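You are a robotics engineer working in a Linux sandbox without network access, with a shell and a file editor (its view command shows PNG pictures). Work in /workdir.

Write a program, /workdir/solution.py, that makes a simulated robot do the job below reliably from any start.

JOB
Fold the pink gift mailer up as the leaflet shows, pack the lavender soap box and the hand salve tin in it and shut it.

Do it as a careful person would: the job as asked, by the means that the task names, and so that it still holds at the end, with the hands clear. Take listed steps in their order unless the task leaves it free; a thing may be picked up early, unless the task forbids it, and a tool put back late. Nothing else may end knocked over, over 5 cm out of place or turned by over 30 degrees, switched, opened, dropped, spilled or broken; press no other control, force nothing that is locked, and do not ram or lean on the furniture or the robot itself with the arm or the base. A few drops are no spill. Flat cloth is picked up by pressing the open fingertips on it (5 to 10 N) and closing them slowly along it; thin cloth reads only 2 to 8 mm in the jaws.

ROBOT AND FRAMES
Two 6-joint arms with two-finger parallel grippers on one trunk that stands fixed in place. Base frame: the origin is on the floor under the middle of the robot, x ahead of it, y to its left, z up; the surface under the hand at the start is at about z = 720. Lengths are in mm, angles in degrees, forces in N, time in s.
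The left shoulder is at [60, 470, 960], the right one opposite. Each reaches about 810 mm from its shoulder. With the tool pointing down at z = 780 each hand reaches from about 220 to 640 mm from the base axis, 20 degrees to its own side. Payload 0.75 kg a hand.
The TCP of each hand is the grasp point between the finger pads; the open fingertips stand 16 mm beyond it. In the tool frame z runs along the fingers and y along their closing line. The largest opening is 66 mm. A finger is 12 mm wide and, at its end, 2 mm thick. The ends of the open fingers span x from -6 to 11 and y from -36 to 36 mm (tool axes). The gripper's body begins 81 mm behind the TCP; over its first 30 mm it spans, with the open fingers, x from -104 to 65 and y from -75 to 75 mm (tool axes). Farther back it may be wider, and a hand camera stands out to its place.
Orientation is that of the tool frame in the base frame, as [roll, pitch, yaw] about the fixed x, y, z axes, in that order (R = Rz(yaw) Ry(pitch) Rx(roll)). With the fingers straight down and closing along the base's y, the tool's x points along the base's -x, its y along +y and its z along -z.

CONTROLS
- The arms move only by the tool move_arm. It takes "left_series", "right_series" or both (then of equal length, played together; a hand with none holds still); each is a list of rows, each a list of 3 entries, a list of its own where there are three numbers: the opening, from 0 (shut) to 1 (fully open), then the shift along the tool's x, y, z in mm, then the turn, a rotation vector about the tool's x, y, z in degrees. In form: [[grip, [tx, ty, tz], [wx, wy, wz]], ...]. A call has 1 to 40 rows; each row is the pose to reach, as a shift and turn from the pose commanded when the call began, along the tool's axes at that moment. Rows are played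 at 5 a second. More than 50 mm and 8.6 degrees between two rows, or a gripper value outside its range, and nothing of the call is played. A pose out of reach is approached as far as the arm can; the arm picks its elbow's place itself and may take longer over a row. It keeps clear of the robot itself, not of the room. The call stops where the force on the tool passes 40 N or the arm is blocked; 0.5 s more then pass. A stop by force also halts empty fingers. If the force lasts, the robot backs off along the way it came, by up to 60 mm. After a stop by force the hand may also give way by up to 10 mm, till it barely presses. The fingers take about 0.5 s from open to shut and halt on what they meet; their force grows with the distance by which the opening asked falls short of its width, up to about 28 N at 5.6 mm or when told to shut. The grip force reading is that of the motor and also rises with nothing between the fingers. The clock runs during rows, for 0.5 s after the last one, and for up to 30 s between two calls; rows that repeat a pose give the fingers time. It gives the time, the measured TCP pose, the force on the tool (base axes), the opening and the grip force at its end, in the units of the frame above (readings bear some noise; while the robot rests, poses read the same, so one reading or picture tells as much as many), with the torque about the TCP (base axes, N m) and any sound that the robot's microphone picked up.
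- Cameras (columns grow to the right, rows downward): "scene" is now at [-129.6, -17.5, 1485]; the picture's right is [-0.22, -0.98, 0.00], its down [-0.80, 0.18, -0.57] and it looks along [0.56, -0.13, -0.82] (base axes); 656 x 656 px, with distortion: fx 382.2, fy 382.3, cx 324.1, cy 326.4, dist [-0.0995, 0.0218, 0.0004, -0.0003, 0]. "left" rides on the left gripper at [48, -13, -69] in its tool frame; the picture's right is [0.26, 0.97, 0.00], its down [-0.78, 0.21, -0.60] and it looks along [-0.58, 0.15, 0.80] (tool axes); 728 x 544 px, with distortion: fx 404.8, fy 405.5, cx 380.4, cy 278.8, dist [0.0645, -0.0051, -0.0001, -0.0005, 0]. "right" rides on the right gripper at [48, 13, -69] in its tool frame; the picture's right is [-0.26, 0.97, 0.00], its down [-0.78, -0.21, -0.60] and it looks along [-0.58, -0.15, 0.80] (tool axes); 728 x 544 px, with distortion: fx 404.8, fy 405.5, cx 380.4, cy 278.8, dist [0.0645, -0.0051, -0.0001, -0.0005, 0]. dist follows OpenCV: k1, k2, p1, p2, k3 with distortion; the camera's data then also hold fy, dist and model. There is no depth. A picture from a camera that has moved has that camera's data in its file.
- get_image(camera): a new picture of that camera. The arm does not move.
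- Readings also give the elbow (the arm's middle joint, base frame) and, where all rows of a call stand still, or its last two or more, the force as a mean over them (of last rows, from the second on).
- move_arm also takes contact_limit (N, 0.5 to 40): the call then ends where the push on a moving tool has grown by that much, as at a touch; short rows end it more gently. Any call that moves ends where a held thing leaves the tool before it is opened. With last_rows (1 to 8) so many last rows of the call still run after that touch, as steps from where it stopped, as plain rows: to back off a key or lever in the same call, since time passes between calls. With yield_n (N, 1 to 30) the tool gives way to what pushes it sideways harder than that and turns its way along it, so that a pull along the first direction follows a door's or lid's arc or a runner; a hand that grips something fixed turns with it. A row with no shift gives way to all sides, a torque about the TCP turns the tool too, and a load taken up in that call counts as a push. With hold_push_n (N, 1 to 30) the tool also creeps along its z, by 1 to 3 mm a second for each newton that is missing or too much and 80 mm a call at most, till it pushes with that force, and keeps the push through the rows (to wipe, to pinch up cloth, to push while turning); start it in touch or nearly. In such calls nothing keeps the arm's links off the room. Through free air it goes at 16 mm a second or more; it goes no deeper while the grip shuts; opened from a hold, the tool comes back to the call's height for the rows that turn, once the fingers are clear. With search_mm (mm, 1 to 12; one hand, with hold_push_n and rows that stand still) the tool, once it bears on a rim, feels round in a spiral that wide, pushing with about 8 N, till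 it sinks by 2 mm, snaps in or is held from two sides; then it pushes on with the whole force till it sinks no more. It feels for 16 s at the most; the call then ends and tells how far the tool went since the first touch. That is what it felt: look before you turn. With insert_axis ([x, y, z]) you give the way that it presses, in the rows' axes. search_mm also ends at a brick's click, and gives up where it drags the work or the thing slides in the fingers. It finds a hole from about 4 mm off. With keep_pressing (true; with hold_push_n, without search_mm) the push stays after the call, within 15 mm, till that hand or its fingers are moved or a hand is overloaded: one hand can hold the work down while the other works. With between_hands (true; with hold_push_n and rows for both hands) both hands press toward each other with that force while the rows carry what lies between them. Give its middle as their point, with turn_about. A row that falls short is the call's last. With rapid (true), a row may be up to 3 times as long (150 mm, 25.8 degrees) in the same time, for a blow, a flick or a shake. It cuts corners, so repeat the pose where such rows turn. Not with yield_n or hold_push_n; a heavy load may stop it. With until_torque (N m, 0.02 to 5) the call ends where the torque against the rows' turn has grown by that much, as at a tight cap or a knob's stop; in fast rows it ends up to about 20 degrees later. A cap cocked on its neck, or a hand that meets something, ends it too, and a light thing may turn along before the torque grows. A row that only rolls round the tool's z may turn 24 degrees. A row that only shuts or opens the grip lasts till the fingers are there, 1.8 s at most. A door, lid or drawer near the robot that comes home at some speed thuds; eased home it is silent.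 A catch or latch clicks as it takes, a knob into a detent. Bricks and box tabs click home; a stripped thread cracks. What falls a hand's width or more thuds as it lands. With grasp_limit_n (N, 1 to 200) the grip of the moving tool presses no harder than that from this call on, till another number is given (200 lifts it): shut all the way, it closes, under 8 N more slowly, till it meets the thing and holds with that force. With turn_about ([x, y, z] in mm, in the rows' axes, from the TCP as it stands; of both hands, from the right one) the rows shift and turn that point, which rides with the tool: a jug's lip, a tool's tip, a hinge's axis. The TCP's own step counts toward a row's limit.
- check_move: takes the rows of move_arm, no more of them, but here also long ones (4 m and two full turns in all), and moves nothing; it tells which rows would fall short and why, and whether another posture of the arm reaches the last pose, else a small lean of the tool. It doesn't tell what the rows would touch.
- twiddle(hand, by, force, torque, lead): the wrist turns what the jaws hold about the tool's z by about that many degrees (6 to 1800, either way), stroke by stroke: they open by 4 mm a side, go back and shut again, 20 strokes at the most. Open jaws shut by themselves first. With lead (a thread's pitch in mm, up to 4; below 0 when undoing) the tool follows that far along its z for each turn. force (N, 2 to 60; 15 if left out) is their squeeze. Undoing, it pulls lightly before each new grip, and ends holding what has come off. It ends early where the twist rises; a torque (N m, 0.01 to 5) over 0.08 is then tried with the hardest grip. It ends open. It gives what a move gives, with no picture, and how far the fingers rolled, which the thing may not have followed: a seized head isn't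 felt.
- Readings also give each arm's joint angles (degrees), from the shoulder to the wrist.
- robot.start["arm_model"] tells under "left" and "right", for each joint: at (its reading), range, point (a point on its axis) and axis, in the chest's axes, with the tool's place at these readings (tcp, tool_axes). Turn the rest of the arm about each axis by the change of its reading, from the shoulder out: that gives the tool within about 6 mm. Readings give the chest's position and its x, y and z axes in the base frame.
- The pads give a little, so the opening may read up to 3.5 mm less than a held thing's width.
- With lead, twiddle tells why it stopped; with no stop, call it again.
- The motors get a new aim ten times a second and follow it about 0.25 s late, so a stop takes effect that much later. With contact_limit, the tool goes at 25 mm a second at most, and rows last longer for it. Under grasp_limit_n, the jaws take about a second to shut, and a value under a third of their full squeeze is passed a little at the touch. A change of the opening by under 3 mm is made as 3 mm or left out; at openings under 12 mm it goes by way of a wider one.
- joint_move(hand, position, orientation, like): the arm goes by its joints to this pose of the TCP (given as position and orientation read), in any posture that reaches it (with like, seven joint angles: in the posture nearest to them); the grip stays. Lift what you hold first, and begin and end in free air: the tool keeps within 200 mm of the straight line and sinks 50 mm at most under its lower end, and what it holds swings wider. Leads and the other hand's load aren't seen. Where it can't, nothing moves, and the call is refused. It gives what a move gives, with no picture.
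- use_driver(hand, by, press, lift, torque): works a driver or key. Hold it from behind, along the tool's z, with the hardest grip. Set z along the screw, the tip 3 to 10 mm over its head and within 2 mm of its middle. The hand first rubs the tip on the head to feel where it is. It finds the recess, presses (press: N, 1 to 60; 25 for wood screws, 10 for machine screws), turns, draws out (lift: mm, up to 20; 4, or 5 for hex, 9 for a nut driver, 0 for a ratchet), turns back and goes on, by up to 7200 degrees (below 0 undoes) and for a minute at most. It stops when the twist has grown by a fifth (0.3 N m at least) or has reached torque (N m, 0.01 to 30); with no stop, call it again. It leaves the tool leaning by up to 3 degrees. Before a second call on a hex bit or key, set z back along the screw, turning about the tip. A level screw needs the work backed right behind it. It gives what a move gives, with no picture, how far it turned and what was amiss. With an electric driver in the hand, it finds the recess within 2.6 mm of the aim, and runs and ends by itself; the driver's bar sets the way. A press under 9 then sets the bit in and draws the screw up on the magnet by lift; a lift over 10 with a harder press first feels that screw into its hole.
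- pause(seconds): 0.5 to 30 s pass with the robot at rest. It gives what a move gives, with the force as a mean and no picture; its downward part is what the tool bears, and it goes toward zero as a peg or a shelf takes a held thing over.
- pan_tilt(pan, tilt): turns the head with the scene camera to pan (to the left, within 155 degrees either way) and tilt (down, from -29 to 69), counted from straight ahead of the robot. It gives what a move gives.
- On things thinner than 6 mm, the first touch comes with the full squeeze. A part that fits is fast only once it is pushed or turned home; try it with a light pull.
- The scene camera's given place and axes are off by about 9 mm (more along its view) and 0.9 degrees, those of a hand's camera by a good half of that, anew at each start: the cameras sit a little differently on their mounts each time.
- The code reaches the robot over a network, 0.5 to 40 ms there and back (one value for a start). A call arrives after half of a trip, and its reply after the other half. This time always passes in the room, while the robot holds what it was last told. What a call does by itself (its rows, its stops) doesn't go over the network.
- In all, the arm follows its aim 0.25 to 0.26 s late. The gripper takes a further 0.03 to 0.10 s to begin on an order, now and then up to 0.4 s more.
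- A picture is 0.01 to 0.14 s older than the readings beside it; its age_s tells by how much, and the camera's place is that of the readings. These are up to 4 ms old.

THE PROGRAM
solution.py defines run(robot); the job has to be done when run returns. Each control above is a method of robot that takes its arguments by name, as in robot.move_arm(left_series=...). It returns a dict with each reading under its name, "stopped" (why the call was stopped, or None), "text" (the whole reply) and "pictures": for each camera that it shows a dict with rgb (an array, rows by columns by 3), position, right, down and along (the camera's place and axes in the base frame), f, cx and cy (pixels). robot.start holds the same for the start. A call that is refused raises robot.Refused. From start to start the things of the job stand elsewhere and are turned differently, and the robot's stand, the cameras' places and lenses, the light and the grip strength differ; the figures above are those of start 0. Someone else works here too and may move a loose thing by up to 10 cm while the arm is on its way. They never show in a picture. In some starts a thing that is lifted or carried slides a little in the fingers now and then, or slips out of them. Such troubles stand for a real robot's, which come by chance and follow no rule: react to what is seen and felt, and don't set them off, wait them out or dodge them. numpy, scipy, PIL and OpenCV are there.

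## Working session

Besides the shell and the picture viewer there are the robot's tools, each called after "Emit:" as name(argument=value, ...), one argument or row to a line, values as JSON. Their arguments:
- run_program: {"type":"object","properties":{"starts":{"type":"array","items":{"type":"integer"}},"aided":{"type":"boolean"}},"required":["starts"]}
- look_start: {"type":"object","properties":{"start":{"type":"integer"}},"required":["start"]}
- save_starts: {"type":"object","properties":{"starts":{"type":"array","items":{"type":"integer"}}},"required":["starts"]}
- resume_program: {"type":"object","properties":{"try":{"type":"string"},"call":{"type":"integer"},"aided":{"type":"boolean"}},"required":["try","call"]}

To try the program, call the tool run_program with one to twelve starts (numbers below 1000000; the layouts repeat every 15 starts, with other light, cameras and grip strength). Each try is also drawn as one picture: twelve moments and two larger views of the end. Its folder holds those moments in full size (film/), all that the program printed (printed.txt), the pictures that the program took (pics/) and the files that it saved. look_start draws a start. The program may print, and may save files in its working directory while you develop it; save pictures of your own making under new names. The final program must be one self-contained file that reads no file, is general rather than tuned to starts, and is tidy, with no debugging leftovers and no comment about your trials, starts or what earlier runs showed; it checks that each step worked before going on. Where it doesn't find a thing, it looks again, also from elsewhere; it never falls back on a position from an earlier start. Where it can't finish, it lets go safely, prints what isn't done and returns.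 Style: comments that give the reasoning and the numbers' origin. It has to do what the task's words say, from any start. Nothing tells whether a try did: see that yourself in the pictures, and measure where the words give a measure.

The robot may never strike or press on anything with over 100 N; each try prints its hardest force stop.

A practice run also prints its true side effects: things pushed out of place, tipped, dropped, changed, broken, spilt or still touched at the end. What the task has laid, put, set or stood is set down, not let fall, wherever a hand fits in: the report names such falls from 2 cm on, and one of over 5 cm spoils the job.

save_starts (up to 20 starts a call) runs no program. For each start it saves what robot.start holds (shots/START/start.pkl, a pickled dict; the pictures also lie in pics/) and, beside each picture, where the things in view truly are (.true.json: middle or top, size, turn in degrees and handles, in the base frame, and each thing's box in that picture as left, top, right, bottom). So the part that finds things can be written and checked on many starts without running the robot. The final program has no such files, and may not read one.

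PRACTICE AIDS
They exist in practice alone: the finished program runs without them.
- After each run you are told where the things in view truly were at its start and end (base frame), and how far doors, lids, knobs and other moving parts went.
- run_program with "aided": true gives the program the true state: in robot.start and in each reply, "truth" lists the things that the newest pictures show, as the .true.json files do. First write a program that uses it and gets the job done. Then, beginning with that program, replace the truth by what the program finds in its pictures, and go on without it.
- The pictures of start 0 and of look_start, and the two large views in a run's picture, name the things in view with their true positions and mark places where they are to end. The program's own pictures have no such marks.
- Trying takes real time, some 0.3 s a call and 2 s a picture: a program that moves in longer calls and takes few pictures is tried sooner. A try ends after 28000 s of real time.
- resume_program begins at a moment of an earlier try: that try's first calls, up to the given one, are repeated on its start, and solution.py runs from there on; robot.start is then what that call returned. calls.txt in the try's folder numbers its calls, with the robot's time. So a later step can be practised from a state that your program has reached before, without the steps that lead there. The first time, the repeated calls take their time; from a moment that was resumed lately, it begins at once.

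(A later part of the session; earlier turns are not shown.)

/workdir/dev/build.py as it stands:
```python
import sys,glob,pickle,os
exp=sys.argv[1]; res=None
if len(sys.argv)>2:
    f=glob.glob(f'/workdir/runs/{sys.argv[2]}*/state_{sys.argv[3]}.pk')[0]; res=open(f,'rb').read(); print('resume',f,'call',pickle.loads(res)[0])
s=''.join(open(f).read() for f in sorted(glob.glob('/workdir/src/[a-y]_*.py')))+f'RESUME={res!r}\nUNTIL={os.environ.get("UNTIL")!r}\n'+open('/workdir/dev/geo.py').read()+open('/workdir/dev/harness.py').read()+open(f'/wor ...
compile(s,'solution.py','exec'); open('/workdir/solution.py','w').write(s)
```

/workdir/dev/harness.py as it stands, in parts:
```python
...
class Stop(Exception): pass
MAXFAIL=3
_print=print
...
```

Emit:
run_program(
  starts=[300,301,302,303,304,305,306,307],
)

```text
start 300: the program ran to its end; ended at 804 s after 356 calls; force stops 0; side effects: none; picture: runs/114_start300/film.png
truly, at the start (base frame, mm): pink gift mailer middle [312.0, -7.0, 721.0], turned -113.0 degrees; lavender soap box middle [301.0, -417.0, 733.0], turned -76.0 degrees; pink gift mailer inside top [316.0, -9.0, 723.0], turned -113.0 degrees; hand salve tin middle [393.0, -401.0, 732.0], turned -80.0 degrees; pink gift mailer front wall middle [229.0, 29.0, 721.0], turned to 0.0 degrees (shut 90.0, open 0.0); pink gift mailer right outer wall middle [262.0, -122.0, 721.0], turned to -0.0 degrees (shut 90.0, open 0.0); pink gift mailer back wall middle [395.0, -43.0, 721.0], turned to -0.0 degrees (shut 90.0, open 0.0); pink gift mailer right wall top middle [248.0, -154.0, 721.0], turned to 0.0 degrees (shut 90.0, open 0.0); pink gift mailer right back ear middle [347.0, -149.0, 721.0], turned to 0.0 degrees (shut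 90.0, open 0.0); pink gift mailer left outer wall middle [362.0, 108.0, 721.0], turned to -0.0 degrees (shut 90.0, open 0.0); pink gift mailer right inner wall middle [234.0, -185.0, 721.0], turned to 0.0 degrees (shut 90.0, open 0.0); pink gift mailer left front ear middle [276.0, 135.0, 721.0], turned to -0.0 degrees (shut 90.0, open 0.0); outer shower door middle [168.0, -645.0, 944.0], slid to 0.0 (shut 0.0, open 580.0); pink gift mailer left back ear middle [440.0, 64.0, 721.0], turned to 0.0 degrees (shut 90.0, open 0.0); pink gift mailer left wall top middle [376.0, 140.0, 721.0], turned to 0.0 degrees (shut 90.0, open 0.0); pink gift mailer lid middle [476.0, -79.0, 721.0], turned to -0.0 degrees (shut 90.0, open 0.0)
truly, at the end (base frame, mm): pink gift mailer middle [393.0, -9.0, 721.0], turned -89.0 degrees; pink gift mailer inside top [397.0, -9.0, 723.0], turned -89.0 degrees; bamboo gift tray middle [346.0, -409.0, 725.0], turned -80.0 degrees; pink gift mailer right wall top middle [395.0, -99.0, 785.0], turned to 82.6 degrees (shut 90.0, open 0.0); pink gift mailer right outer wall middle [395.0, -102.0, 753.0], turned to 89.6 degrees (shut 90.0, open 0.0); pink gift mailer left wall top middle [390.0, 81.0, 785.0], turned to 85.9 degrees (shut 90.0, open 0.0); pink gift mailer right inner wall middle [395.0, -95.0, 754.0], turned to 96.7 degrees (shut 90.0, open 0.0); pink gift mailer right lid wing middle [395.0, -90.0, 759.0], turned to 90.7 degrees (shut 90.0, open 0.0); pink gift mailer right back ear middle [427.0, -98.0, 751.0], turned to 89.5 degrees (shut 90.0, open 0.0); pink gift mailer left outer wall middle [390.0, 85.0, 753.0], turned to 89.6 degrees (shut 90.0, open 0.0); pink gift mailer left inner wall middle [391.0, 78.0, 754.0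], turned to 93.5 degrees (shut 90.0, open 0.0); pink gift mailer left lid wing middle [391.0, 73.0, 759.0], turned to 90.5 degrees (shut 90.0, open 0.0); pink gift mailer left back ear middle [423.0, 82.0, 751.0], turned to 89.5 degrees (shut 90.0, open 0.0); pink gift mailer lid middle [393.0, -9.0, 782.0], turned to 91.1 degrees (shut 90.0, open 0.0); pink gift mailer front wall middle [333.0, -10.0, 753.0], turned to 89.2 degrees (shut 90.0, open 0.0); pink gift mailer tuck flap middle [336.0, -10.0, 752.0], turned to 88.5 degrees (shut 90.0, open 0.0)
truly, parts that move: pink gift mailer front wall turns from 90 (shut) to 0 (open) degrees: 0 at the start, 0 to 149.1 on the way, 89.2 at the end; pink gift mailer right outer wall turns from 90 (shut) to 0 (open) degrees: -0 at the start, -0 to 90.3 on the way, 89.6 at the end; pink gift mailer back wall turns from 90 (shut) to 0 (open) degrees: -0 at the start, -0 to 142 on the way, 91.2 at the end; pink gift mailer right wall top turns from 90 (shut) to 0 (open) degrees: 0 at the start, -0.1 to 98.8 on the way, 82.6 at the end; pink gift mailer right back ear turns from 90 (shut) to 0 (open) degrees: 0 at the start, -45.2 to 155.6 on the way, 89.5 at the end; pink gift mailer left outer wall turns from 90 (shut) to 0 (open) degrees: -0 at the start, -7.3 to 90.4 on the way, 89.6 at the end; pink gift mailer right inner wall turns from 90 (shut) to 0 (open) degrees: 0 at the start, 0 to 112.2 on the way, 96.7 at the end; pink gift mailer left front ear turns from 90 (shut) to 0 (open) degrees: -0 at the start, -30.4 to 162.9 on the way, 89.5 at the end
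The mailer is folded, packed and shut.

start 301: the program ran to its end; ended at 812 s after 361 calls; force stops 0; side effects: none; picture: runs/114_start301/film.png
truly, at the start (base frame, mm): pink gift mailer middle [300.0, -2.0, 721.0], turned -65.0 degrees; lavender soap box middle [330.0, -369.0, 733.0], turned -87.0 degrees; pink gift mailer inside top [304.0, 0.0, 723.0], turned -65.0 degrees; hand salve tin middle [423.0, -371.0, 732.0], turned -91.0 degrees; pink gift mailer back wall middle [382.0, 36.0, 721.0], turned to -0.0 degrees (shut 90.0, open 0.0); pink gift mailer right back ear middle [429.0, -70.0, 721.0], turned to 0.0 degrees (shut 90.0, open 0.0); pink gift mailer right outer wall middle [352.0, -115.0, 721.0], turned to -0.0 degrees (shut 90.0, open 0.0); pink gift mailer lid middle [463.0, 73.0, 721.0], turned to -0.0 degrees (shut 90.0, open 0.0); pink gift mailer front wall middle [218.0, -39.0, 721.0], turned to 0.0 degrees (shut 90.0, open 0.0); pink gift mailer right wall top middle [366.0, -147.0, 721.0], turned to 0.0 degrees (shut 90.0, open 0.0); pink gift mailer left back ear middle [333.0, 141.0, 721.0], turned to 0.0 degrees (shut 90.0, open 0.0); pink gift mailer right lid wing middle [508.0, -22.0, 721.0], turned to 0.0 degrees (shut 90.0, open 0.0); pink gift mailer left outer wall middle [248.0, 112.0, 721.0], turned to -0.0 degrees (shut 90.0, open 0.0); pink gift mailer right front ear middle [267.0, -144.0, 721.0], turned to -0.0 degrees (shut 90.0, open 0.0); bamboo gift tray middle [375.0, -370.0, 725.0], turned -91.0 degrees; pink gift mailer right inner wall middle [381.0, -178.0, 721.0], turned to 0.0 degrees (shut 90.0, open 0.0)
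truly, at the end (base frame, mm): pink gift mailer middle [394.0, -11.0, 721.0], turned -89.0 degrees; pink gift mailer inside top [398.0, -11.0, 723.0], turned -89.0 degrees; bamboo gift tray middle [374.0, -370.0, 725.0], turned -91.0 degrees; pink gift mailer right wall top middle [395.0, -101.0, 785.0], turned to 83.9 degrees (shut 90.0, open 0.0); pink gift mailer right front ear middle [362.0, -102.0, 752.0], turned to 89.5 degrees (shut 90.0, open 0.0); pink gift mailer right outer wall middle [395.0, -104.0, 753.0], turned to 89.6 degrees (shut 90.0, open 0.0); pink gift mailer left wall top middle [392.0, 79.0, 785.0], turned to 85.1 degrees (shut 90.0, open 0.0); pink gift mailer right lid wing middle [395.0, -93.0, 759.0], turned to 90.4 degrees (shut 90.0, open 0.0); pink gift mailer right inner wall middle [395.0, -97.0, 754.0], turned to 95.4 degrees (shut 90.0, open 0.0); pink gift mailer right back ear middle [427.0, -100.0, 751.0], turned to 89.5 degrees (shut 90.0, open 0.0); pink gift mailer left outer wall middle [392.0, 83.0, 753.0], turned to 89.6 degrees (shut 90.0, open 0.0); pink gift mailer left inner wall middle [392.0, 75.0, 754.0], turned to 94.2 degrees (shut 90.0, open 0.0); pink gift mailer left lid wing middle [392.0, 71.0, 759.0], turned to 90.4 degrees (shut 90.0, open 0.0); pink gift mailer left back ear middle [424.0, 80.0, 751.0], turned to 89.5 degrees (shut 90.0, open 0.0); pink gift mailer lid middle [394.0, -11.0, 783.0], turned to 90.6 degrees (shut 90.0, open 0.0); pink gift mailer tuck flap middle [337.0, -12.0, 753.0], turned to 89.0 degrees (shut 90.0, open 0.0)
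truly, parts that move: pink gift mailer back wall turns from 90 (shut) to 0 (open) degrees: -0 at the start, -0 to 140.4 on the way, 91.2 at the end; pink gift mailer right back ear turns from 90 (shut) to 0 (open) degrees: 0 at the start, -43.9 to 157.1 on the way, 89.5 at the end; pink gift mailer right outer wall turns from 90 (shut) to 0 (open) degrees: -0 at the start, -0 to 91.1 on the way, 89.6 at the end; pink gift mailer lid turns from 90 (shut) to 0 (open) degrees: -0 at the start, -6.4 to 90.6 on the way, 90.6 at the end; pink gift mailer front wall turns from 90 (shut) to 0 (open) degrees: 0 at the start, 0 to 147.7 on the way, 89.2 at the end; pink gift mailer right wall top turns from 90 (shut) to 0 (open) degrees: 0 at the start, 0 to 98.9 on the way, 83.9 at the end; pink gift mailer left back ear turns from 90 (shut) to 0 (open) degrees: 0 at the start, -9.1 to 158.9 on the way, 89.5 at the end; pink gift mailer right lid wing turns from 90 (shut) to 0 (open) degrees: 0 at the start, 0 to 172 on the way, 90.4 at the end
The mailer is folded, packed and shut.

start 302: the program ran to its end; ended at 878 s after 424 calls; force stops 0; side effects: none; picture: runs/114_start302/film.png
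truly, at the start (base frame, mm): pink gift mailer middle [350.0, -28.0, 721.0], turned -55.0 degrees; lavender soap box middle [315.0, -350.0, 733.0], turned -93.0 degrees; pink gift mailer inside top [354.0, -26.0, 723.0], turned -55.0 degrees; hand salve tin middle [407.0, -362.0, 732.0], turned -97.0 degrees; pink gift mailer back wall middle [425.0, 24.0, 721.0], turned to -0.0 degrees (shut 90.0, open 0.0); pink gift mailer left outer wall middle [279.0, 74.0, 721.0], turned to -0.0 degrees (shut 90.0, open 0.0); pink gift mailer left back ear middle [357.0, 118.0, 721.0], turned to 0.0 degrees (shut 90.0, open 0.0); pink gift mailer left wall top middle [259.0, 103.0, 721.0], turned to 0.0 degrees (shut 90.0, open 0.0); pink gift mailer front wall middle [276.0, -80.0, 721.0], turned to 0.0 degrees (shut 90.0, open 0.0); pink gift mailer left front ear middle [211.0, 16.0, 721.0], turned to -0.0 degrees (shut 90.0, open 0.0); pink gift mailer lid middle [498.0, 74.0, 721.0], turned to -0.0 degrees (shut 90.0, open 0.0); pink gift mailer left inner wall middle [239.0, 131.0, 721.0], turned to 0.0 degrees (shut 90.0, open 0.0); pink gift mailer left lid wing middle [438.0, 161.0, 721.0], turned to 0.0 degrees (shut 90.0, open 0.0); pink gift mailer right back ear middle [490.0, -73.0, 721.0], turned to 0.0 degrees (shut 90.0, open 0.0); pink gift mailer right outer wall middle [422.0, -131.0, 721.0], turned to -0.0 degrees (shut 90.0, open 0.0); pink gift mailer right front ear middle [344.0, -175.0, 721.0], turned to -0.0 degrees (shut 90.0, open 0.0)
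truly, at the end (base frame, mm): pink gift mailer middle [401.0, 17.0, 721.0], turned -81.0 degrees; lavender soap box middle [315.0, -350.0, 733.0], turned -93.0 degrees; pink gift mailer inside top [405.0, 18.0, 723.0], turned -81.0 degrees; hand salve tin middle [407.0, -362.0, 732.0], turned -97.0 degrees; pink gift mailer left lid wing middle [440.0, 130.0, 843.0], turned to 0.0 degrees (shut 90.0, open 0.0); pink gift mailer left inner wall middle [376.0, 175.0, 763.0], turned to 15.8 degrees (shut 90.0, open 0.0); bamboo gift tray middle [360.0, -356.0, 725.0], turned -97.0 degrees; pink gift mailer left wall top middle [376.0, 172.0, 729.0], turned to 67.4 degrees (shut 90.0, open 0.0); pink gift mailer left outer wall middle [381.0, 140.0, 724.0], turned to 3.8 degrees (shut 90.0, open 0.0); pink gift mailer right lid wing middle [474.0, -78.0, 843.0], turned to -1.1 degrees (shut 90.0, open 0.0); pink gift mailer left back ear middle [418.0, 115.0, 751.0], turned to 80.0 degrees (shut 90.0, open 0.0); pink gift mailer right wall top middle [415.0, -72.0, 785.0], turned to 83.6 degrees (shut 90.0, open 0.0); pink gift mailer right front ear middle [384.0, -77.0, 751.0], turned to 89.5 degrees (shut 90.0, open 0.0); pink gift mailer tuck flap middle [456.0, 26.0, 927.0], turned to -1.0 degrees (shut 90.0, open 0.0); pink gift mailer right outer wall middle [416.0, -75.0, 753.0], turned to 89.6 degrees (shut 90.0, open 0.0); pink gift mailer right inner wall middle [415.0, -68.0, 754.0], turned to 95.7 degrees (shut 90.0, open 0.0)
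truly, parts that move: pink gift mailer back wall turns from 90 (shut) to 0 (open) degrees: -0 at the start, -0 to 141.8 on the way, 91.2 at the end; pink gift mailer left outer wall turns from 90 (shut) to 0 (open) degrees: -0 at the start, -5.6 to 17.5 on the way, 3.8 at the end; pink gift mailer left back ear turns from 90 (shut) to 0 (open) degrees: 0 at the start, -12 to 158.4 on the way, 80 at the end; pink gift mailer left wall top turns from 90 (shut) to 0 (open) degrees: 0 at the start, -0.4 to 143 on the way, 67.4 at the end; pink gift mailer front wall turns from 90 (shut) to 0 (open) degrees: 0 at the start, 0 to 148.9 on the way, 91.2 at the end; pink gift mailer left front ear turns from 90 (shut) to 0 (open) degrees: -0 at the start, -29.6 to 169 on the way, 86 at the end; pink gift mailer lid turns from 90 (shut) to 0 (open) degrees: -0 at the start, -8.5 to 0.3 on the way, -0.2 at the end; pink gift mailer left inner wall turns from 90 (shut) to 0 (open) degrees: 0 at the start, 0 to 40.6 on the way, 15.8 at the end
Trouble with the left wall at 609 s: the left wall does not stand.
Trouble with the left wall at 695 s: the left wall does not stand.
Trouble with the left wall at 793 s: the left wall does not stand.
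Trouble with the left wall at 877 s: the left wall does not stand.
Not done: the left wall, packing the soap, packing the tin, the right wing, the left wing, shutting the lid.

start 303: the program ran to its end; ended at 824 s after 361 calls; force stops 0; side effects: none; picture: runs/114_start303/film.png
truly, at the start (base frame, mm): pink gift mailer middle [303.0, -16.0, 721.0], turned -66.0 degrees; lavender soap box middle [325.0, -408.0, 733.0], turned -46.0 degrees; pink gift mailer inside top [307.0, -14.0, 723.0], turned -66.0 degrees; hand salve tin middle [396.0, -349.0, 732.0], turned -50.0 degrees; pink gift mailer front wall middle [221.0, -53.0, 721.0], turned to 0.0 degrees (shut 90.0, open 0.0); pink gift mailer back wall middle [386.0, 21.0, 721.0], turned to -0.0 degrees (shut 90.0, open 0.0); pink gift mailer left outer wall middle [252.0, 98.0, 721.0], turned to -0.0 degrees (shut 90.0, open 0.0); pink gift mailer right outer wall middle [354.0, -130.0, 721.0], turned to -0.0 degrees (shut 90.0, open 0.0); pink gift mailer left back ear middle [338.0, 126.0, 721.0], turned to 0.0 degrees (shut 90.0, open 0.0); pink gift mailer left wall top middle [238.0, 130.0, 721.0], turned to 0.0 degrees (shut 90.0, open 0.0); pink gift mailer right front ear middle [269.0, -158.0, 721.0], turned to -0.0 degrees (shut 90.0, open 0.0); pink gift mailer right back ear middle [432.0, -86.0, 721.0], turned to 0.0 degrees (shut 90.0, open 0.0); pink gift mailer right wall top middle [368.0, -162.0, 721.0], turned to 0.0 degrees (shut 90.0, open 0.0); pink gift mailer left inner wall middle [224.0, 161.0, 721.0], turned to 0.0 degrees (shut 90.0, open 0.0); pink gift mailer lid middle [467.0, 57.0, 721.0], turned to -0.0 degrees (shut 90.0, open 0.0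); pink gift mailer right inner wall middle [382.0, -193.0, 721.0], turned to 0.0 degrees (shut 90.0, open 0.0)
truly, at the end (base frame, mm): pink gift mailer middle [392.0, -11.0, 721.0], turned -90.0 degrees; pink gift mailer inside top [396.0, -11.0, 723.0], turned -90.0 degrees; hand salve tin middle [401.0, -41.0, 731.0], turned -20.0 degrees; bamboo gift tray middle [359.0, -380.0, 725.0], turned -50.0 degrees; pink gift mailer right wall top middle [392.0, -101.0, 785.0], turned to 86.8 degrees (shut 90.0, open 0.0); pink gift mailer right front ear middle [359.0, -101.0, 752.0], turned to 89.5 degrees (shut 90.0, open 0.0); pink gift mailer right outer wall middle [392.0, -104.0, 753.0], turned to 89.6 degrees (shut 90.0, open 0.0); pink gift mailer left wall top middle [391.0, 79.0, 785.0], turned to 87.1 degrees (shut 90.0, open 0.0); pink gift mailer right inner wall middle [392.0, -97.0, 754.0], turned to 92.5 degrees (shut 90.0, open 0.0); pink gift mailer right lid wing middle [393.0, -93.0, 759.0], turned to 90.5 degrees (shut 90.0, open 0.0); pink gift mailer right back ear middle [424.0, -101.0, 751.0], turned to 89.5 degrees (shut 90.0, open 0.0); pink gift mailer left outer wall middle [391.0, 83.0, 753.0], turned to 89.6 degrees (shut 90.0, open 0.0); pink gift mailer left inner wall middle [391.0, 76.0, 754.0], turned to 92.2 degrees (shut 90.0, open 0.0); pink gift mailer left lid wing middle [392.0, 71.0, 759.0], turned to 90.4 degrees (shut 90.0, open 0.0); pink gift mailer left back ear middle [423.0, 79.0, 751.0], turned to 89.5 degrees (shut 90.0, open 0.0); pink gift mailer lid middle [392.0, -11.0, 782.0], turned to 91.1 degrees (shut 90.0, open 0.0)
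truly, parts that move: pink gift mailer front wall turns from 90 (shut) to 0 (open) degrees: 0 at the start, 0 to 148.7 on the way, 89.2 at the end; pink gift mailer back wall turns from 90 (shut) to 0 (open) degrees: -0 at the start, -0 to 141.6 on the way, 91.2 at the end; pink gift mailer left outer wall turns from 90 (shut) to 0 (open) degrees: -0 at the start, -2.5 to 90.4 on the way, 89.6 at the end; pink gift mailer right outer wall turns from 90 (shut) to 0 (open) degrees: -0 at the start, -0 to 90.4 on the way, 89.6 at the end; pink gift mailer left back ear turns from 90 (shut) to 0 (open) degrees: 0 at the start, -11.6 to 161.1 on the way, 89.5 at the end; pink gift mailer left wall top turns from 90 (shut) to 0 (open) degrees: 0 at the start, -1.1 to 99.3 on the way, 87.1 at the end; pink gift mailer right front ear turns from 90 (shut) to 0 (open) degrees: -0 at the start, -28.7 to 160.3 on the way, 89.5 at the end; pink gift mailer right back ear turns from 90 (shut) to 0 (open) degrees: 0 at the start, -45.9 to 156.4 on the way, 89.5 at the end
The mailer is folded, packed and shut.

start 304: the program ran to its end; ended at 810 s after 364 calls; force stops 0; side effects: none; picture: runs/114_start304/film.png
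truly, at the start (base frame, mm): pink gift mailer middle [343.0, -14.0, 721.0], turned -122.0 degrees; lavender soap box middle [310.0, -356.0, 733.0], turned -87.0 degrees; pink gift mailer inside top [346.0, -16.0, 723.0], turned -122.0 degrees; hand salve tin middle [403.0, -357.0, 732.0], turned -91.0 degrees; pink gift mailer front wall middle [266.0, 34.0, 721.0], turned to 0.0 degrees (shut 90.0, open 0.0); bamboo gift tray middle [355.0, -356.0, 725.0], turned -91.0 degrees; pink gift mailer right outer wall middle [276.0, -120.0, 721.0], turned to -0.0 degrees (shut 90.0, open 0.0); pink gift mailer left front ear middle [329.0, 131.0, 721.0], turned to -0.0 degrees (shut 90.0, open 0.0); pink gift mailer back wall middle [419.0, -63.0, 721.0], turned to -0.0 degrees (shut 90.0, open 0.0); pink gift mailer left outer wall middle [409.0, 92.0, 721.0], turned to -0.0 degrees (shut 90.0, open 0.0); pink gift mailer right wall top middle [258.0, -150.0, 721.0], turned to 0.0 degrees (shut 90.0, open 0.0); pink gift mailer right back ear middle [356.0, -160.0, 721.0], turned to 0.0 degrees (shut 90.0, open 0.0); pink gift mailer left wall top middle [428.0, 121.0, 721.0], turned to 0.0 degrees (shut 90.0, open 0.0); pink gift mailer right inner wall middle [239.0, -179.0, 721.0], turned to 0.0 degrees (shut 90.0, open 0.0); pink gift mailer left back ear middle [480.0, 37.0, 721.0], turned to 0.0 degrees (shut 90.0, open 0.0); pink gift mailer right lid wing middle [439.0, -199.0, 721.0], turned to 0.0 degrees (shut 90.0, open 0.0)
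truly, at the end (base frame, mm): pink gift mailer middle [393.0, -16.0, 721.0], turned -90.0 degrees; pink gift mailer inside top [397.0, -16.0, 723.0], turned -90.0 degrees; bamboo gift tray middle [355.0, -356.0, 725.0], turned -91.0 degrees; pink gift mailer right wall top middle [392.0, -107.0, 785.0], turned to 86.4 degrees (shut 90.0, open 0.0); pink gift mailer left wall top middle [393.0, 74.0, 785.0], turned to 86.0 degrees (shut 90.0, open 0.0); pink gift mailer right outer wall middle [392.0, -110.0, 753.0], turned to 89.6 degrees (shut 90.0, open 0.0); pink gift mailer right inner wall middle [392.0, -103.0, 754.0], turned to 92.9 degrees (shut 90.0, open 0.0); pink gift mailer right lid wing middle [393.0, -98.0, 759.0], turned to 90.3 degrees (shut 90.0, open 0.0); pink gift mailer left front ear middle [360.0, 74.0, 752.0], turned to 89.5 degrees (shut 90.0, open 0.0); pink gift mailer left outer wall middle [393.0, 77.0, 753.0], turned to 89.6 degrees (shut 90.0, open 0.0); pink gift mailer left inner wall middle [393.0, 70.0, 754.0], turned to 93.3 degrees (shut 90.0, open 0.0); pink gift mailer left lid wing middle [394.0, 65.0, 759.0], turned to 90.5 degrees (shut 90.0, open 0.0); pink gift mailer left back ear middle [425.0, 74.0, 751.0], turned to 89.5 degrees (shut 90.0, open 0.0); pink gift mailer lid middle [393.0, -16.0, 782.0], turned to 91.1 degrees (shut 90.0, open 0.0); pink gift mailer front wall middle [333.0, -16.0, 753.0], turned to 89.2 degrees (shut 90.0, open 0.0); pink gift mailer tuck flap middle [336.0, -16.0, 752.0], turned to 88.5 degrees (shut 90.0, open 0.0)
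truly, parts that move: pink gift mailer front wall turns from 90 (shut) to 0 (open) degrees: 0 at the start, 0 to 149.4 on the way, 89.2 at the end; pink gift mailer right outer wall turns from 90 (shut) to 0 (open) degrees: -0 at the start, -0 to 90.3 on the way, 89.6 at the end; pink gift mailer left front ear turns from 90 (shut) to 0 (open) degrees: -0 at the start, -31.8 to 165.5 on the way, 89.5 at the end; pink gift mailer back wall turns from 90 (shut) to 0 (open) degrees: -0 at the start, -0 to 142.3 on the way, 91.2 at the end; pink gift mailer left outer wall turns from 90 (shut) to 0 (open) degrees: -0 at the start, -5.8 to 90.4 on the way, 89.6 at the end; pink gift mailer right wall top turns from 90 (shut) to 0 (open) degrees: 0 at the start, 0 to 99.3 on the way, 86.4 at the end; pink gift mailer right back ear turns from 90 (shut) to 0 (open) degrees: 0 at the start, -45.8 to 154.8 on the way, 89.5 at the end; pink gift mailer left wall top turns from 90 (shut) to 0 (open) degrees: 0 at the start, -0.4 to 98.9 on the way, 86 at the end
Trouble with the back wall at 120 s: a move was stopped: out of reach.
The mailer is folded, packed and shut.

start 305: the program ran to its end; ended at 825 s after 361 calls; force stops 0; side effects: none; picture: runs/114_start305/film.png
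truly, at the start (base frame, mm): pink gift mailer middle [302.0, -43.0, 721.0], turned -125.0 degrees; lavender soap box middle [311.0, -372.0, 733.0], turned -88.0 degrees; pink gift mailer inside top [306.0, -45.0, 723.0], turned -125.0 degrees; hand salve tin middle [404.0, -375.0, 732.0], turned -92.0 degrees; outer shower door middle [168.0, -645.0, 944.0], slid to 0.0 (shut 0.0, open 580.0); bamboo gift tray middle [356.0, -374.0, 725.0], turned -92.0 degrees; pink gift mailer right lid wing middle [389.0, -233.0, 721.0], turned to 0.0 degrees (shut 90.0, open 0.0); pink gift mailer right back ear middle [308.0, -189.0, 721.0], turned to 0.0 degrees (shut 90.0, open 0.0); pink gift mailer right inner wall middle [190.0, -202.0, 721.0], turned to 0.0 degrees (shut 90.0, open 0.0)
truly, at the end (base frame, mm): pink gift mailer middle [393.0, -13.0, 721.0], turned -89.0 degrees; pink gift mailer inside top [397.0, -13.0, 723.0], turned -89.0 degrees; bamboo gift tray middle [357.0, -374.0, 725.0], turned -92.0 degrees; pink gift mailer right wall top middle [395.0, -103.0, 785.0], turned to 85.5 degrees (shut 90.0, open 0.0); pink gift mailer right outer wall middle [395.0, -107.0, 753.0], turned to 89.6 degrees (shut 90.0, open 0.0); pink gift mailer right inner wall middle [395.0, -100.0, 754.0], turned to 93.8 degrees (shut 90.0, open 0.0); pink gift mailer left wall top middle [391.0, 77.0, 785.0], turned to 87.3 degrees (shut 90.0, open 0.0); pink gift mailer right lid wing middle [395.0, -95.0, 759.0], turned to 91.0 degrees (shut 90.0, open 0.0); pink gift mailer left front ear middle [358.0, 76.0, 752.0], turned to 89.5 degrees (shut 90.0, open 0.0); pink gift mailer left outer wall middle [391.0, 80.0, 753.0], turned to 89.6 degrees (shut 90.0, open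 0.0); pink gift mailer left inner wall middle [391.0, 73.0, 754.0], turned to 92.0 degrees (shut 90.0, open 0.0); pink gift mailer left lid wing middle [392.0, 69.0, 759.0], turned to 90.5 degrees (shut 90.0, open 0.0); pink gift mailer left back ear middle [423.0, 77.0, 751.0], turned to 89.5 degrees (shut 90.0, open 0.0); pink gift mailer lid middle [393.0, -13.0, 782.0], turned to 91.1 degrees (shut 90.0, open 0.0); pink gift mailer front wall middle [334.0, -14.0, 753.0], turned to 89.2 degrees (shut 90.0, open 0.0); pink gift mailer tuck flap middle [337.0, -14.0, 752.0], turned to 88.5 degrees (shut 90.0, open 0.0)
truly, parts that move: outer shower door slides from 0 (shut) to 580 (open) mm: 0 at the start, 0 to 0 on the way, 0 at the end; pink gift mailer right lid wing turns from 90 (shut) to 0 (open) degrees: 0 at the start, 0 to 172 on the way, 91 at the end; pink gift mailer right back ear turns from 90 (shut) to 0 (open) degrees: 0 at the start, -47 to 156.2 on the way, 89.5 at the end; pink gift mailer right inner wall turns from 90 (shut) to 0 (open) degrees: 0 at the start, 0 to 107.2 on the way, 93.8 at the end; pink gift mailer right outer wall turns from 90 (shut) to 0 (open) degrees: -0 at the start, -0.1 to 90.4 on the way, 89.6 at the end; pink gift mailer lid turns from 90 (shut) to 0 (open) degrees: -0 at the start, -1.6 to 91.1 on the way, 91.1 at the end; pink gift mailer left front ear turns from 90 (shut) to 0 (open) degrees: -0 at the start, -28.4 to 164.9 on the way, 89.5 at the end; pink gift mailer left inner wall turns from 90 (shut) to 0 (open) degrees: 0 at the start, 0 to 99.7 on the way, 92 at the end
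The mailer is folded, packed and shut.

start 306: the program ran to its end; ended at 830 s after 369 calls; force stops 0; side effects: none; picture: runs/114_start306/film.png
truly, at the start (base frame, mm): pink gift mailer middle [354.0, 16.0, 721.0], turned -121.0 degrees; lavender soap box middle [346.0, -348.0, 733.0], turned -63.0 degrees; pink gift mailer inside top [358.0, 13.0, 723.0], turned -121.0 degrees; hand salve tin middle [431.0, -311.0, 732.0], turned -67.0 degrees; bamboo gift tray middle [387.0, -330.0, 725.0], turned -67.0 degrees; pink gift mailer front wall middle [277.0, 62.0, 721.0], turned to 0.0 degrees (shut 90.0, open 0.0); pink gift mailer right front ear middle [218.0, -38.0, 721.0], turned to -0.0 degrees (shut 90.0, open 0.0); pink gift mailer right outer wall middle [290.0, -91.0, 721.0], turned to -0.0 degrees (shut 90.0, open 0.0); pink gift mailer right lid wing middle [454.0, -168.0, 721.0], turned to 0.0 degrees (shut 90.0, open 0.0); pink gift mailer right wall top middle [272.0, -121.0, 721.0], turned to 0.0 degrees (shut 90.0, open 0.0); pink gift mailer left front ear middle [338.0, 161.0, 721.0], turned to -0.0 degrees (shut 90.0, open 0.0); pink gift mailer back wall middle [432.0, -31.0, 721.0], turned to -0.0 degrees (shut 90.0, open 0.0); outer shower door middle [168.0, -645.0, 944.0], slid to 0.0 (shut 0.0, open 580.0); pink gift mailer left outer wall middle [419.0, 123.0, 721.0], turned to -0.0 degrees (shut 90.0, open 0.0); pink gift mailer right back ear middle [371.0, -130.0, 721.0], turned to 0.0 degrees (shut 90.0, open 0.0); pink gift mailer right inner wall middle [254.0, -151.0, 721.0], turned to 0.0 degrees (shut 90.0, open 0.0)
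truly, at the end (base frame, mm): pink gift mailer middle [386.0, -19.0, 721.0], turned -91.0 degrees; pink gift mailer inside top [390.0, -19.0, 723.0], turned -91.0 degrees; hand salve tin middle [397.0, -49.0, 731.0], turned -37.0 degrees; bamboo gift tray middle [387.0, -330.0, 725.0], turned -67.0 degrees; pink gift mailer right wall top middle [385.0, -109.0, 785.0], turned to 87.2 degrees (shut 90.0, open 0.0); pink gift mailer right outer wall middle [385.0, -112.0, 753.0], turned to 89.6 degrees (shut 90.0, open 0.0); pink gift mailer right lid wing middle [385.0, -100.0, 760.0], turned to 90.9 degrees (shut 90.0, open 0.0); pink gift mailer left wall top middle [387.0, 71.0, 785.0], turned to 82.6 degrees (shut 90.0, open 0.0); pink gift mailer right inner wall middle [386.0, -105.0, 754.0], turned to 92.2 degrees (shut 90.0, open 0.0); pink gift mailer left front ear middle [354.0, 72.0, 752.0], turned to 89.5 degrees (shut 90.0, open 0.0); pink gift mailer left outer wall middle [387.0, 75.0, 753.0], turned to 89.6 degrees (shut 90.0, open 0.0); pink gift mailer left lid wing middle [387.0, 63.0, 761.0], turned to 91.4 degrees (shut 90.0, open 0.0); pink gift mailer left inner wall middle [387.0, 68.0, 754.0], turned to 96.7 degrees (shut 90.0, open 0.0); pink gift mailer left back ear middle [419.0, 71.0, 751.0], turned to 89.5 degrees (shut 90.0, open 0.0); pink gift mailer lid middle [387.0, -19.0, 784.0], turned to 89.4 degrees (shut 90.0, open 0.0); pink gift mailer tuck flap middle [330.0, -18.0, 755.0], turned to 90.2 degrees (shut 90.0, open 0.0)
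truly, parts that move: pink gift mailer front wall turns from 90 (shut) to 0 (open) degrees: 0 at the start, 0 to 147.7 on the way, 89.1 at the end; pink gift mailer right front ear turns from 90 (shut) to 0 (open) degrees: -0 at the start, -26.8 to 160.4 on the way, 89.5 at the end; pink gift mailer right outer wall turns from 90 (shut) to 0 (open) degrees: -0 at the start, -0 to 90.5 on the way, 89.6 at the end; pink gift mailer right lid wing turns from 90 (shut) to 0 (open) degrees: 0 at the start, 0 to 172 on the way, 90.9 at the end; pink gift mailer right wall top turns from 90 (shut) to 0 (open) degrees: 0 at the start, -0.7 to 99.1 on the way, 87.2 at the end; pink gift mailer left front ear turns from 90 (shut) to 0 (open) degrees: -0 at the start, -26.8 to 162.6 on the way, 89.5 at the end; pink gift mailer back wall turns from 90 (shut) to 0 (open) degrees: -0 at the start, -0 to 141.1 on the way, 91.2 at the end; outer shower door slides from 0 (shut) to 580 (open) mm: 0 at the start, 0 to 0 on the way, 0 at the end
The mailer is folded, packed and shut.

start 307: the program ran to its end; ended at 826 s after 362 calls; force stops 0; side effects: none; picture: runs/114_start307/film.png
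truly, at the start (base frame, mm): pink gift mailer middle [309.0, 9.0, 721.0], turned -59.0 degrees; lavender soap box middle [311.0, -385.0, 733.0], turned -60.0 degrees; pink gift mailer inside top [313.0, 11.0, 723.0], turned -59.0 degrees; hand salve tin middle [394.0, -344.0, 732.0], turned -64.0 degrees; pink gift mailer front wall middle [232.0, -36.0, 721.0], turned to 0.0 degrees (shut 90.0, open 0.0); pink gift mailer right outer wall middle [373.0, -98.0, 721.0], turned to -0.0 degrees (shut 90.0, open 0.0); pink gift mailer right front ear middle [292.0, -136.0, 721.0], turned to -0.0 degrees (shut 90.0, open 0.0); pink gift mailer back wall middle [387.0, 55.0, 721.0], turned to -0.0 degrees (shut 90.0, open 0.0); pink gift mailer left outer wall middle [246.0, 117.0, 721.0], turned to -0.0 degrees (shut 90.0, open 0.0); pink gift mailer right wall top middle [391.0, -128.0, 721.0], turned to 0.0 degrees (shut 90.0, open 0.0); pink gift mailer right back ear middle [445.0, -45.0, 721.0], turned to 0.0 degrees (shut 90.0, open 0.0); pink gift mailer left wall top middle [228.0, 147.0, 721.0], turned to 0.0 degrees (shut 90.0, open 0.0); pink gift mailer left back ear middle [327.0, 155.0, 721.0], turned to 0.0 degrees (shut 90.0, open 0.0); pink gift mailer right inner wall middle [408.0, -158.0, 721.0], turned to 0.0 degrees (shut 90.0, open 0.0); bamboo gift tray middle [351.0, -365.0, 725.0], turned -64.0 degrees; pink gift mailer left inner wall middle [211.0, 177.0, 721.0], turned to 0.0 degrees (shut 90.0, open 0.0)
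truly, at the end (base frame, mm): pink gift mailer middle [392.0, -8.0, 721.0], turned -90.0 degrees; pink gift mailer inside top [396.0, -8.0, 723.0], turned -90.0 degrees; bamboo gift tray middle [351.0, -365.0, 725.0], turned -64.0 degrees; pink gift mailer right wall top middle [393.0, -98.0, 785.0], turned to 85.9 degrees (shut 90.0, open 0.0); pink gift mailer left wall top middle [392.0, 83.0, 785.0], turned to 85.8 degrees (shut 90.0, open 0.0); pink gift mailer right front ear middle [360.0, -98.0, 752.0], turned to 89.5 degrees (shut 90.0, open 0.0); pink gift mailer right outer wall middle [393.0, -101.0, 753.0], turned to 89.6 degrees (shut 90.0, open 0.0); pink gift mailer right lid wing middle [392.0, -89.0, 761.0], turned to 91.2 degrees (shut 90.0, open 0.0); pink gift mailer right inner wall middle [393.0, -94.0, 754.0], turned to 93.5 degrees (shut 90.0, open 0.0); pink gift mailer right back ear middle [425.0, -98.0, 751.0], turned to 89.5 degrees (shut 90.0, open 0.0); pink gift mailer left outer wall middle [392.0, 86.0, 753.0], turned to 89.6 degrees (shut 90.0, open 0.0); pink gift mailer left lid wing middle [391.0, 74.0, 761.0], turned to 91.0 degrees (shut 90.0, open 0.0); pink gift mailer left inner wall middle [392.0, 79.0, 754.0], turned to 93.5 degrees (shut 90.0, open 0.0); pink gift mailer left back ear middle [424.0, 83.0, 751.0], turned to 89.5 degrees (shut 90.0, open 0.0); pink gift mailer lid middle [392.0, -8.0, 784.0], turned to 88.8 degrees (shut 90.0, open 0.0); pink gift mailer tuck flap middle [336.0, -8.0, 756.0], turned to 90.8 degrees (shut 90.0, open 0.0)
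truly, parts that move: pink gift mailer front wall turns from 90 (shut) to 0 (open) degrees: 0 at the start, 0 to 147.5 on the way, 89.2 at the end; pink gift mailer right outer wall turns from 90 (shut) to 0 (open) degrees: -0 at the start, -0.1 to 90.9 on the way, 89.6 at the end; pink gift mailer right front ear turns from 90 (shut) to 0 (open) degrees: -0 at the start, -26.2 to 160.1 on the way, 89.5 at the end; pink gift mailer back wall turns from 90 (shut) to 0 (open) degrees: -0 at the start, -0 to 140.7 on the way, 91.2 at the end; pink gift mailer left outer wall turns from 90 (shut) to 0 (open) degrees: -0 at the start, -5.3 to 90.1 on the way, 89.6 at the end; pink gift mailer right wall top turns from 90 (shut) to 0 (open) degrees: 0 at the start, -0.1 to 98.6 on the way, 85.9 at the end; pink gift mailer right back ear turns from 90 (shut) to 0 (open) degrees: 0 at the start, -43.7 to 156.1 on the way, 89.5 at the end; pink gift mailer left wall top turns from 90 (shut) to 0 (open) degrees: 0 at the start, -0.4 to 98.8 on the way, 85.8 at the end
The mailer is folded, packed and shut.
```

```bash
cd /workdir && cp solution.py dev/final_114.py && grep -n -i "reach" runs/114_start304/printed.txt; sed -n '60,90p' runs/114_start304/calls.txt | tr '\n' ';'; ls runs/114_start302/pics | wc -l; ls runs/114_start302/film; UNTIL=left python3 dev/build.py e40; sed -i 's/^MAXFAIL=3/MAXFAIL=0/' solution.py
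```

```text
1:Trouble with the back wall at 120 s: a move was stopped: out of reach.
60 101.8 s move_arm;61 103.1 s move_arm;62 110.0 s move_arm;63 113.0 s move_arm;64 116.5 s pause;65 118.8 s move_arm;66 119.5 s joint_move;67 120.3 s joint_move;68 121.0 s move_arm;69 121.9 s move_arm;70 122.8 s move_arm;71 124.1 s move_arm;72 124.8 s move_arm;73 125.7 s move_arm;74 126.6 s move_arm;75 128.1 s move_arm;76 133.4 s move_arm;77 133.5 s get_image;78 136.6 s move_arm;79 137.9 s move_arm;80 142.8 s move_arm;81 144.9 s move_arm;82 144.9 s get_image;83 148.7 s move_arm;84 149.8 s move_arm;85 150.7 s move_arm;86 150.7 s get_image;87 153.8 s move_arm;88 155.1 s joint_move;89 161.2 s move_arm;90 163.6 s move_arm;132
00_0s.png
01_93s.png
02_172s.png
03_310s.png
04_432s.png
05_489s.png
06_616s.png
07_696s.png
08_725s.png
09_794s.png
10_821s.png
11_878s.png
```

View /workdir/runs/114_start302/film.png

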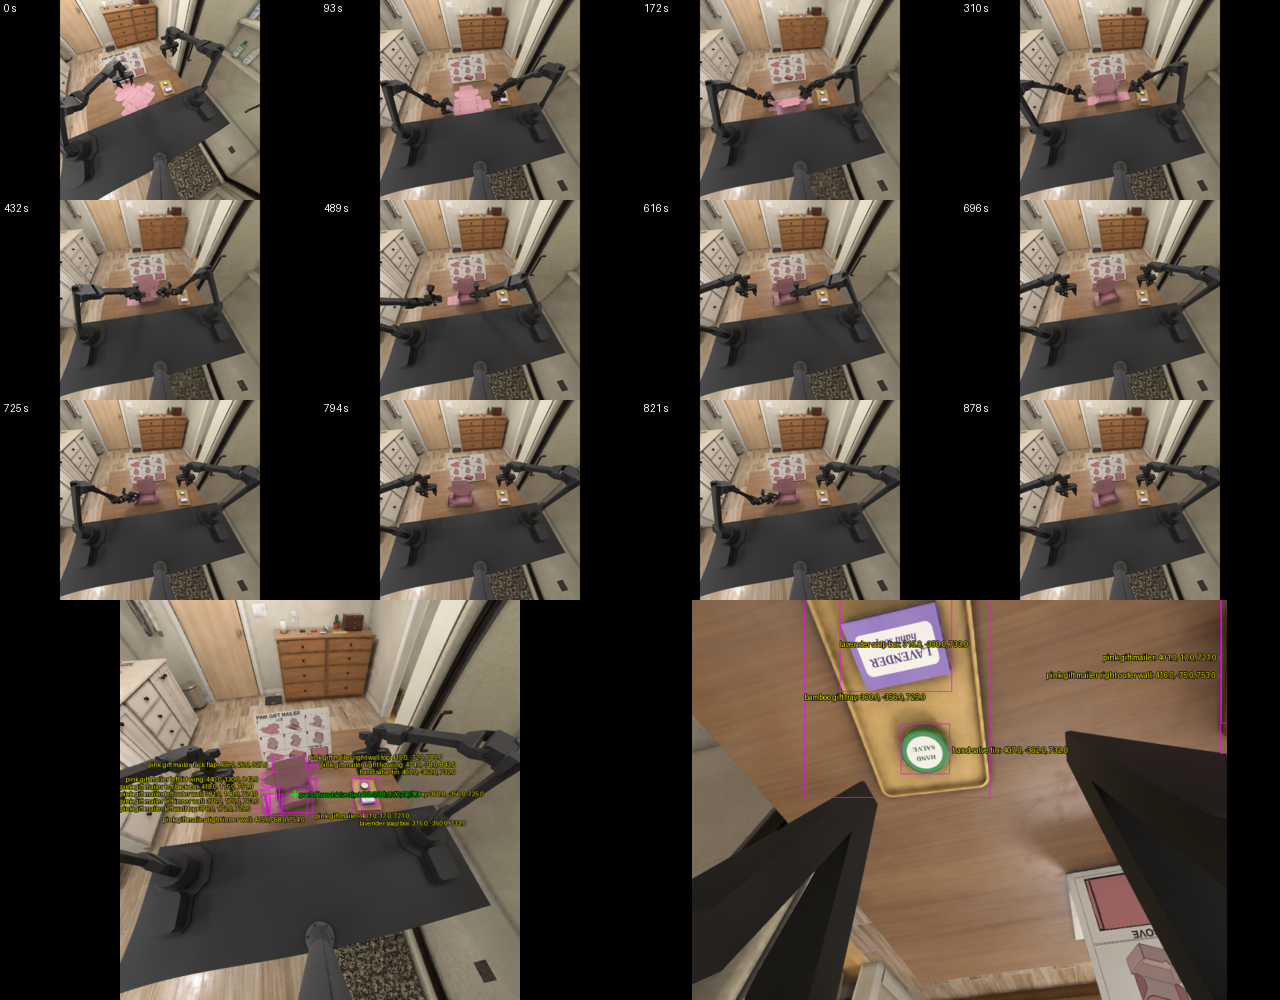

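Emit:
run_program(
  starts=[302,304],
  aided=true,
)

```text
start 302: the program ran to its end; ended at 588 s after 258 calls; force stops 0; side effects: none; picture: runs/115_start302/film.png
truly, at the start (base frame, mm): pink gift mailer middle [350.0, -28.0, 721.0], turned -55.0 degrees; lavender soap box middle [315.0, -350.0, 733.0], turned -93.0 degrees; pink gift mailer inside top [354.0, -26.0, 723.0], turned -55.0 degrees; hand salve tin middle [407.0, -362.0, 732.0], turned -97.0 degrees; pink gift mailer back wall middle [425.0, 24.0, 721.0], turned to -0.0 degrees (shut 90.0, open 0.0); pink gift mailer left outer wall middle [279.0, 74.0, 721.0], turned to -0.0 degrees (shut 90.0, open 0.0); pink gift mailer left back ear middle [357.0, 118.0, 721.0], turned to 0.0 degrees (shut 90.0, open 0.0); pink gift mailer left wall top middle [259.0, 103.0, 721.0], turned to 0.0 degrees (shut 90.0, open 0.0); pink gift mailer front wall middle [276.0, -80.0, 721.0], turned to 0.0 degrees (shut 90.0, open 0.0); pink gift mailer left front ear middle [211.0, 16.0, 721.0], turned to -0.0 degrees (shut 90.0, open 0.0); pink gift mailer lid middle [498.0, 74.0, 721.0], turned to -0.0 degrees (shut 90.0, open 0.0); pink gift mailer left inner wall middle [239.0, 131.0, 721.0], turned to 0.0 degrees (shut 90.0, open 0.0); pink gift mailer left lid wing middle [438.0, 161.0, 721.0], turned to 0.0 degrees (shut 90.0, open 0.0); pink gift mailer right back ear middle [490.0, -73.0, 721.0], turned to 0.0 degrees (shut 90.0, open 0.0); pink gift mailer right outer wall middle [422.0, -131.0, 721.0], turned to -0.0 degrees (shut 90.0, open 0.0); pink gift mailer right front ear middle [344.0, -175.0, 721.0], turned to -0.0 degrees (shut 90.0, open 0.0)
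truly, at the end (base frame, mm): pink gift mailer middle [408.0, 15.0, 721.0], turned -90.0 degrees; lavender soap box middle [315.0, -350.0, 733.0], turned -93.0 degrees; pink gift mailer inside top [412.0, 15.0, 723.0], turned -90.0 degrees; hand salve tin middle [407.0, -362.0, 732.0], turned -97.0 degrees; bamboo gift tray middle [360.0, -356.0, 725.0], turned -97.0 degrees; pink gift mailer left lid wing middle [470.0, 120.0, 843.0], turned to 0.0 degrees (shut 90.0, open 0.0); pink gift mailer left wall top middle [409.0, 105.0, 785.0], turned to 86.1 degrees (shut 90.0, open 0.0); pink gift mailer right lid wing middle [469.0, -91.0, 843.0], turned to -1.3 degrees (shut 90.0, open 0.0); pink gift mailer left outer wall middle [409.0, 109.0, 753.0], turned to 89.6 degrees (shut 90.0, open 0.0); pink gift mailer right wall top middle [408.0, -75.0, 785.0], turned to 82.7 degrees (shut 90.0, open 0.0); pink gift mailer left inner wall middle [409.0, 102.0, 754.0], turned to 93.2 degrees (shut 90.0, open 0.0); pink gift mailer left back ear middle [442.0, 105.0, 752.0], turned to 89.5 degrees (shut 90.0, open 0.0); pink gift mailer right outer wall middle [408.0, -78.0, 753.0], turned to 89.6 degrees (shut 90.0, open 0.0); pink gift mailer right inner wall middle [408.0, -71.0, 754.0], turned to 96.6 degrees (shut 90.0, open 0.0); pink gift mailer right back ear middle [441.0, -75.0, 752.0], turned to 89.5 degrees (shut 90.0, open 0.0); pink gift mailer tuck flap middle [471.0, 15.0, 927.0], turned to -1.1 degrees (shut 90.0, open 0.0)
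truly, parts that move: pink gift mailer back wall turns from 90 (shut) to 0 (open) degrees: -0 at the start, -0 to 142.3 on the way, 89.2 at the end; pink gift mailer left outer wall turns from 90 (shut) to 0 (open) degrees: -0 at the start, -5.4 to 90 on the way, 89.6 at the end; pink gift mailer left back ear turns from 90 (shut) to 0 (open) degrees: 0 at the start, -13 to 159.1 on the way, 89.5 at the end; pink gift mailer left wall top turns from 90 (shut) to 0 (open) degrees: 0 at the start, -0.5 to 98.9 on the way, 86.1 at the end; pink gift mailer front wall turns from 90 (shut) to 0 (open) degrees: 0 at the start, 0 to 148.4 on the way, 89.2 at the end; pink gift mailer left front ear turns from 90 (shut) to 0 (open) degrees: -0 at the start, -27.8 to 167.9 on the way, 89.5 at the end; pink gift mailer lid turns from 90 (shut) to 0 (open) degrees: -0 at the start, -9.6 to 0.1 on the way, 0 at the end; pink gift mailer left inner wall turns from 90 (shut) to 0 (open) degrees: 0 at the start, 0 to 104.7 on the way, 93.2 at the end

start 304: the program ran to its end; ended at 586 s after 258 calls; force stops 0; side effects: none; picture: runs/115_start304/film.png
truly, at the start (base frame, mm): pink gift mailer middle [343.0, -14.0, 721.0], turned -122.0 degrees; lavender soap box middle [310.0, -356.0, 733.0], turned -87.0 degrees; pink gift mailer inside top [346.0, -16.0, 723.0], turned -122.0 degrees; hand salve tin middle [403.0, -357.0, 732.0], turned -91.0 degrees; pink gift mailer front wall middle [266.0, 34.0, 721.0], turned to 0.0 degrees (shut 90.0, open 0.0); bamboo gift tray middle [355.0, -356.0, 725.0], turned -91.0 degrees; pink gift mailer right outer wall middle [276.0, -120.0, 721.0], turned to -0.0 degrees (shut 90.0, open 0.0);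 pink gift mailer left front ear middle [329.0, 131.0, 721.0], turned to -0.0 degrees (shut 90.0, open 0.0); pink gift mailer back wall middle [419.0, -63.0, 721.0], turned to -0.0 degrees (shut 90.0, open 0.0); pink gift mailer left outer wall middle [409.0, 92.0, 721.0], turned to -0.0 degrees (shut 90.0, open 0.0); pink gift mailer right wall top middle [258.0, -150.0, 721.0], turned to 0.0 degrees (shut 90.0, open 0.0); pink gift mailer right back ear middle [356.0, -160.0, 721.0], turned to 0.0 degrees (shut 90.0, open 0.0); pink gift mailer left wall top middle [428.0, 121.0, 721.0], turned to 0.0 degrees (shut 90.0, open 0.0); pink gift mailer right inner wall middle [239.0, -179.0, 721.0], turned to 0.0 degrees (shut 90.0, open 0.0); pink gift mailer left back ear middle [480.0, 37.0, 721.0], turned to 0.0 degrees (shut 90.0, open 0.0); pink gift mailer right lid wing middle [439.0, -199.0, 721.0], turned to 0.0 degrees (shut 90.0, open 0.0)
truly, at the end (base frame, mm): pink gift mailer middle [412.0, 9.0, 721.0], turned -91.0 degrees; lavender soap box middle [310.0, -356.0, 733.0], turned -87.0 degrees; pink gift mailer inside top [416.0, 9.0, 723.0], turned -91.0 degrees; hand salve tin middle [403.0, -357.0, 732.0], turned -91.0 degrees; bamboo gift tray middle [355.0, -356.0, 725.0], turned -91.0 degrees; pink gift mailer left lid wing middle [473.0, 114.0, 843.0], turned to 0.0 degrees (shut 90.0, open 0.0); pink gift mailer left wall top middle [413.0, 99.0, 785.0], turned to 86.5 degrees (shut 90.0, open 0.0); pink gift mailer right lid wing middle [472.0, -97.0, 843.0], turned to -1.4 degrees (shut 90.0, open 0.0); pink gift mailer left front ear middle [380.0, 100.0, 751.0], turned to 89.5 degrees (shut 90.0, open 0.0); pink gift mailer left outer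 wall middle [413.0, 103.0, 753.0], turned to 89.6 degrees (shut 90.0, open 0.0); pink gift mailer left inner wall middle [413.0, 96.0, 754.0], turned to 92.9 degrees (shut 90.0, open 0.0); pink gift mailer right wall top middle [411.0, -81.0, 785.0], turned to 82.6 degrees (shut 90.0, open 0.0); pink gift mailer left back ear middle [446.0, 99.0, 752.0], turned to 89.5 degrees (shut 90.0, open 0.0); pink gift mailer right outer wall middle [411.0, -84.0, 753.0], turned to 89.6 degrees (shut 90.0, open 0.0); pink gift mailer right inner wall middle [411.0, -77.0, 754.0], turned to 96.7 degrees (shut 90.0, open 0.0); pink gift mailer tuck flap middle [474.0, 8.0, 927.0], turned to -1.2 degrees (shut 90.0, open 0.0)
truly, parts that move: pink gift mailer front wall turns from 90 (shut) to 0 (open) degrees: 0 at the start, 0 to 153.7 on the way, 90.7 at the end; pink gift mailer right outer wall turns from 90 (shut) to 0 (open) degrees: -0 at the start, -0.1 to 90.6 on the way, 89.6 at the end; pink gift mailer left front ear turns from 90 (shut) to 0 (open) degrees: -0 at the start, -47.8 to 168.6 on the way, 89.5 at the end; pink gift mailer back wall turns from 90 (shut) to 0 (open) degrees: -0 at the start, -0 to 141.6 on the way, 89.3 at the end; pink gift mailer left outer wall turns from 90 (shut) to 0 (open) degrees: -0 at the start, -5.9 to 90.2 on the way, 89.6 at the end; pink gift mailer right wall top turns from 90 (shut) to 0 (open) degrees: 0 at the start, 0 to 98.2 on the way, 82.6 at the end; pink gift mailer right back ear turns from 90 (shut) to 0 (open) degrees: 0 at the start, -45.4 to 155.2 on the way, 89.5 at the end; pink gift mailer left wall top turns from 90 (shut) to 0 (open) degrees: 0 at the start, -0.4 to 99.1 on the way, 86.5 at the end
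```

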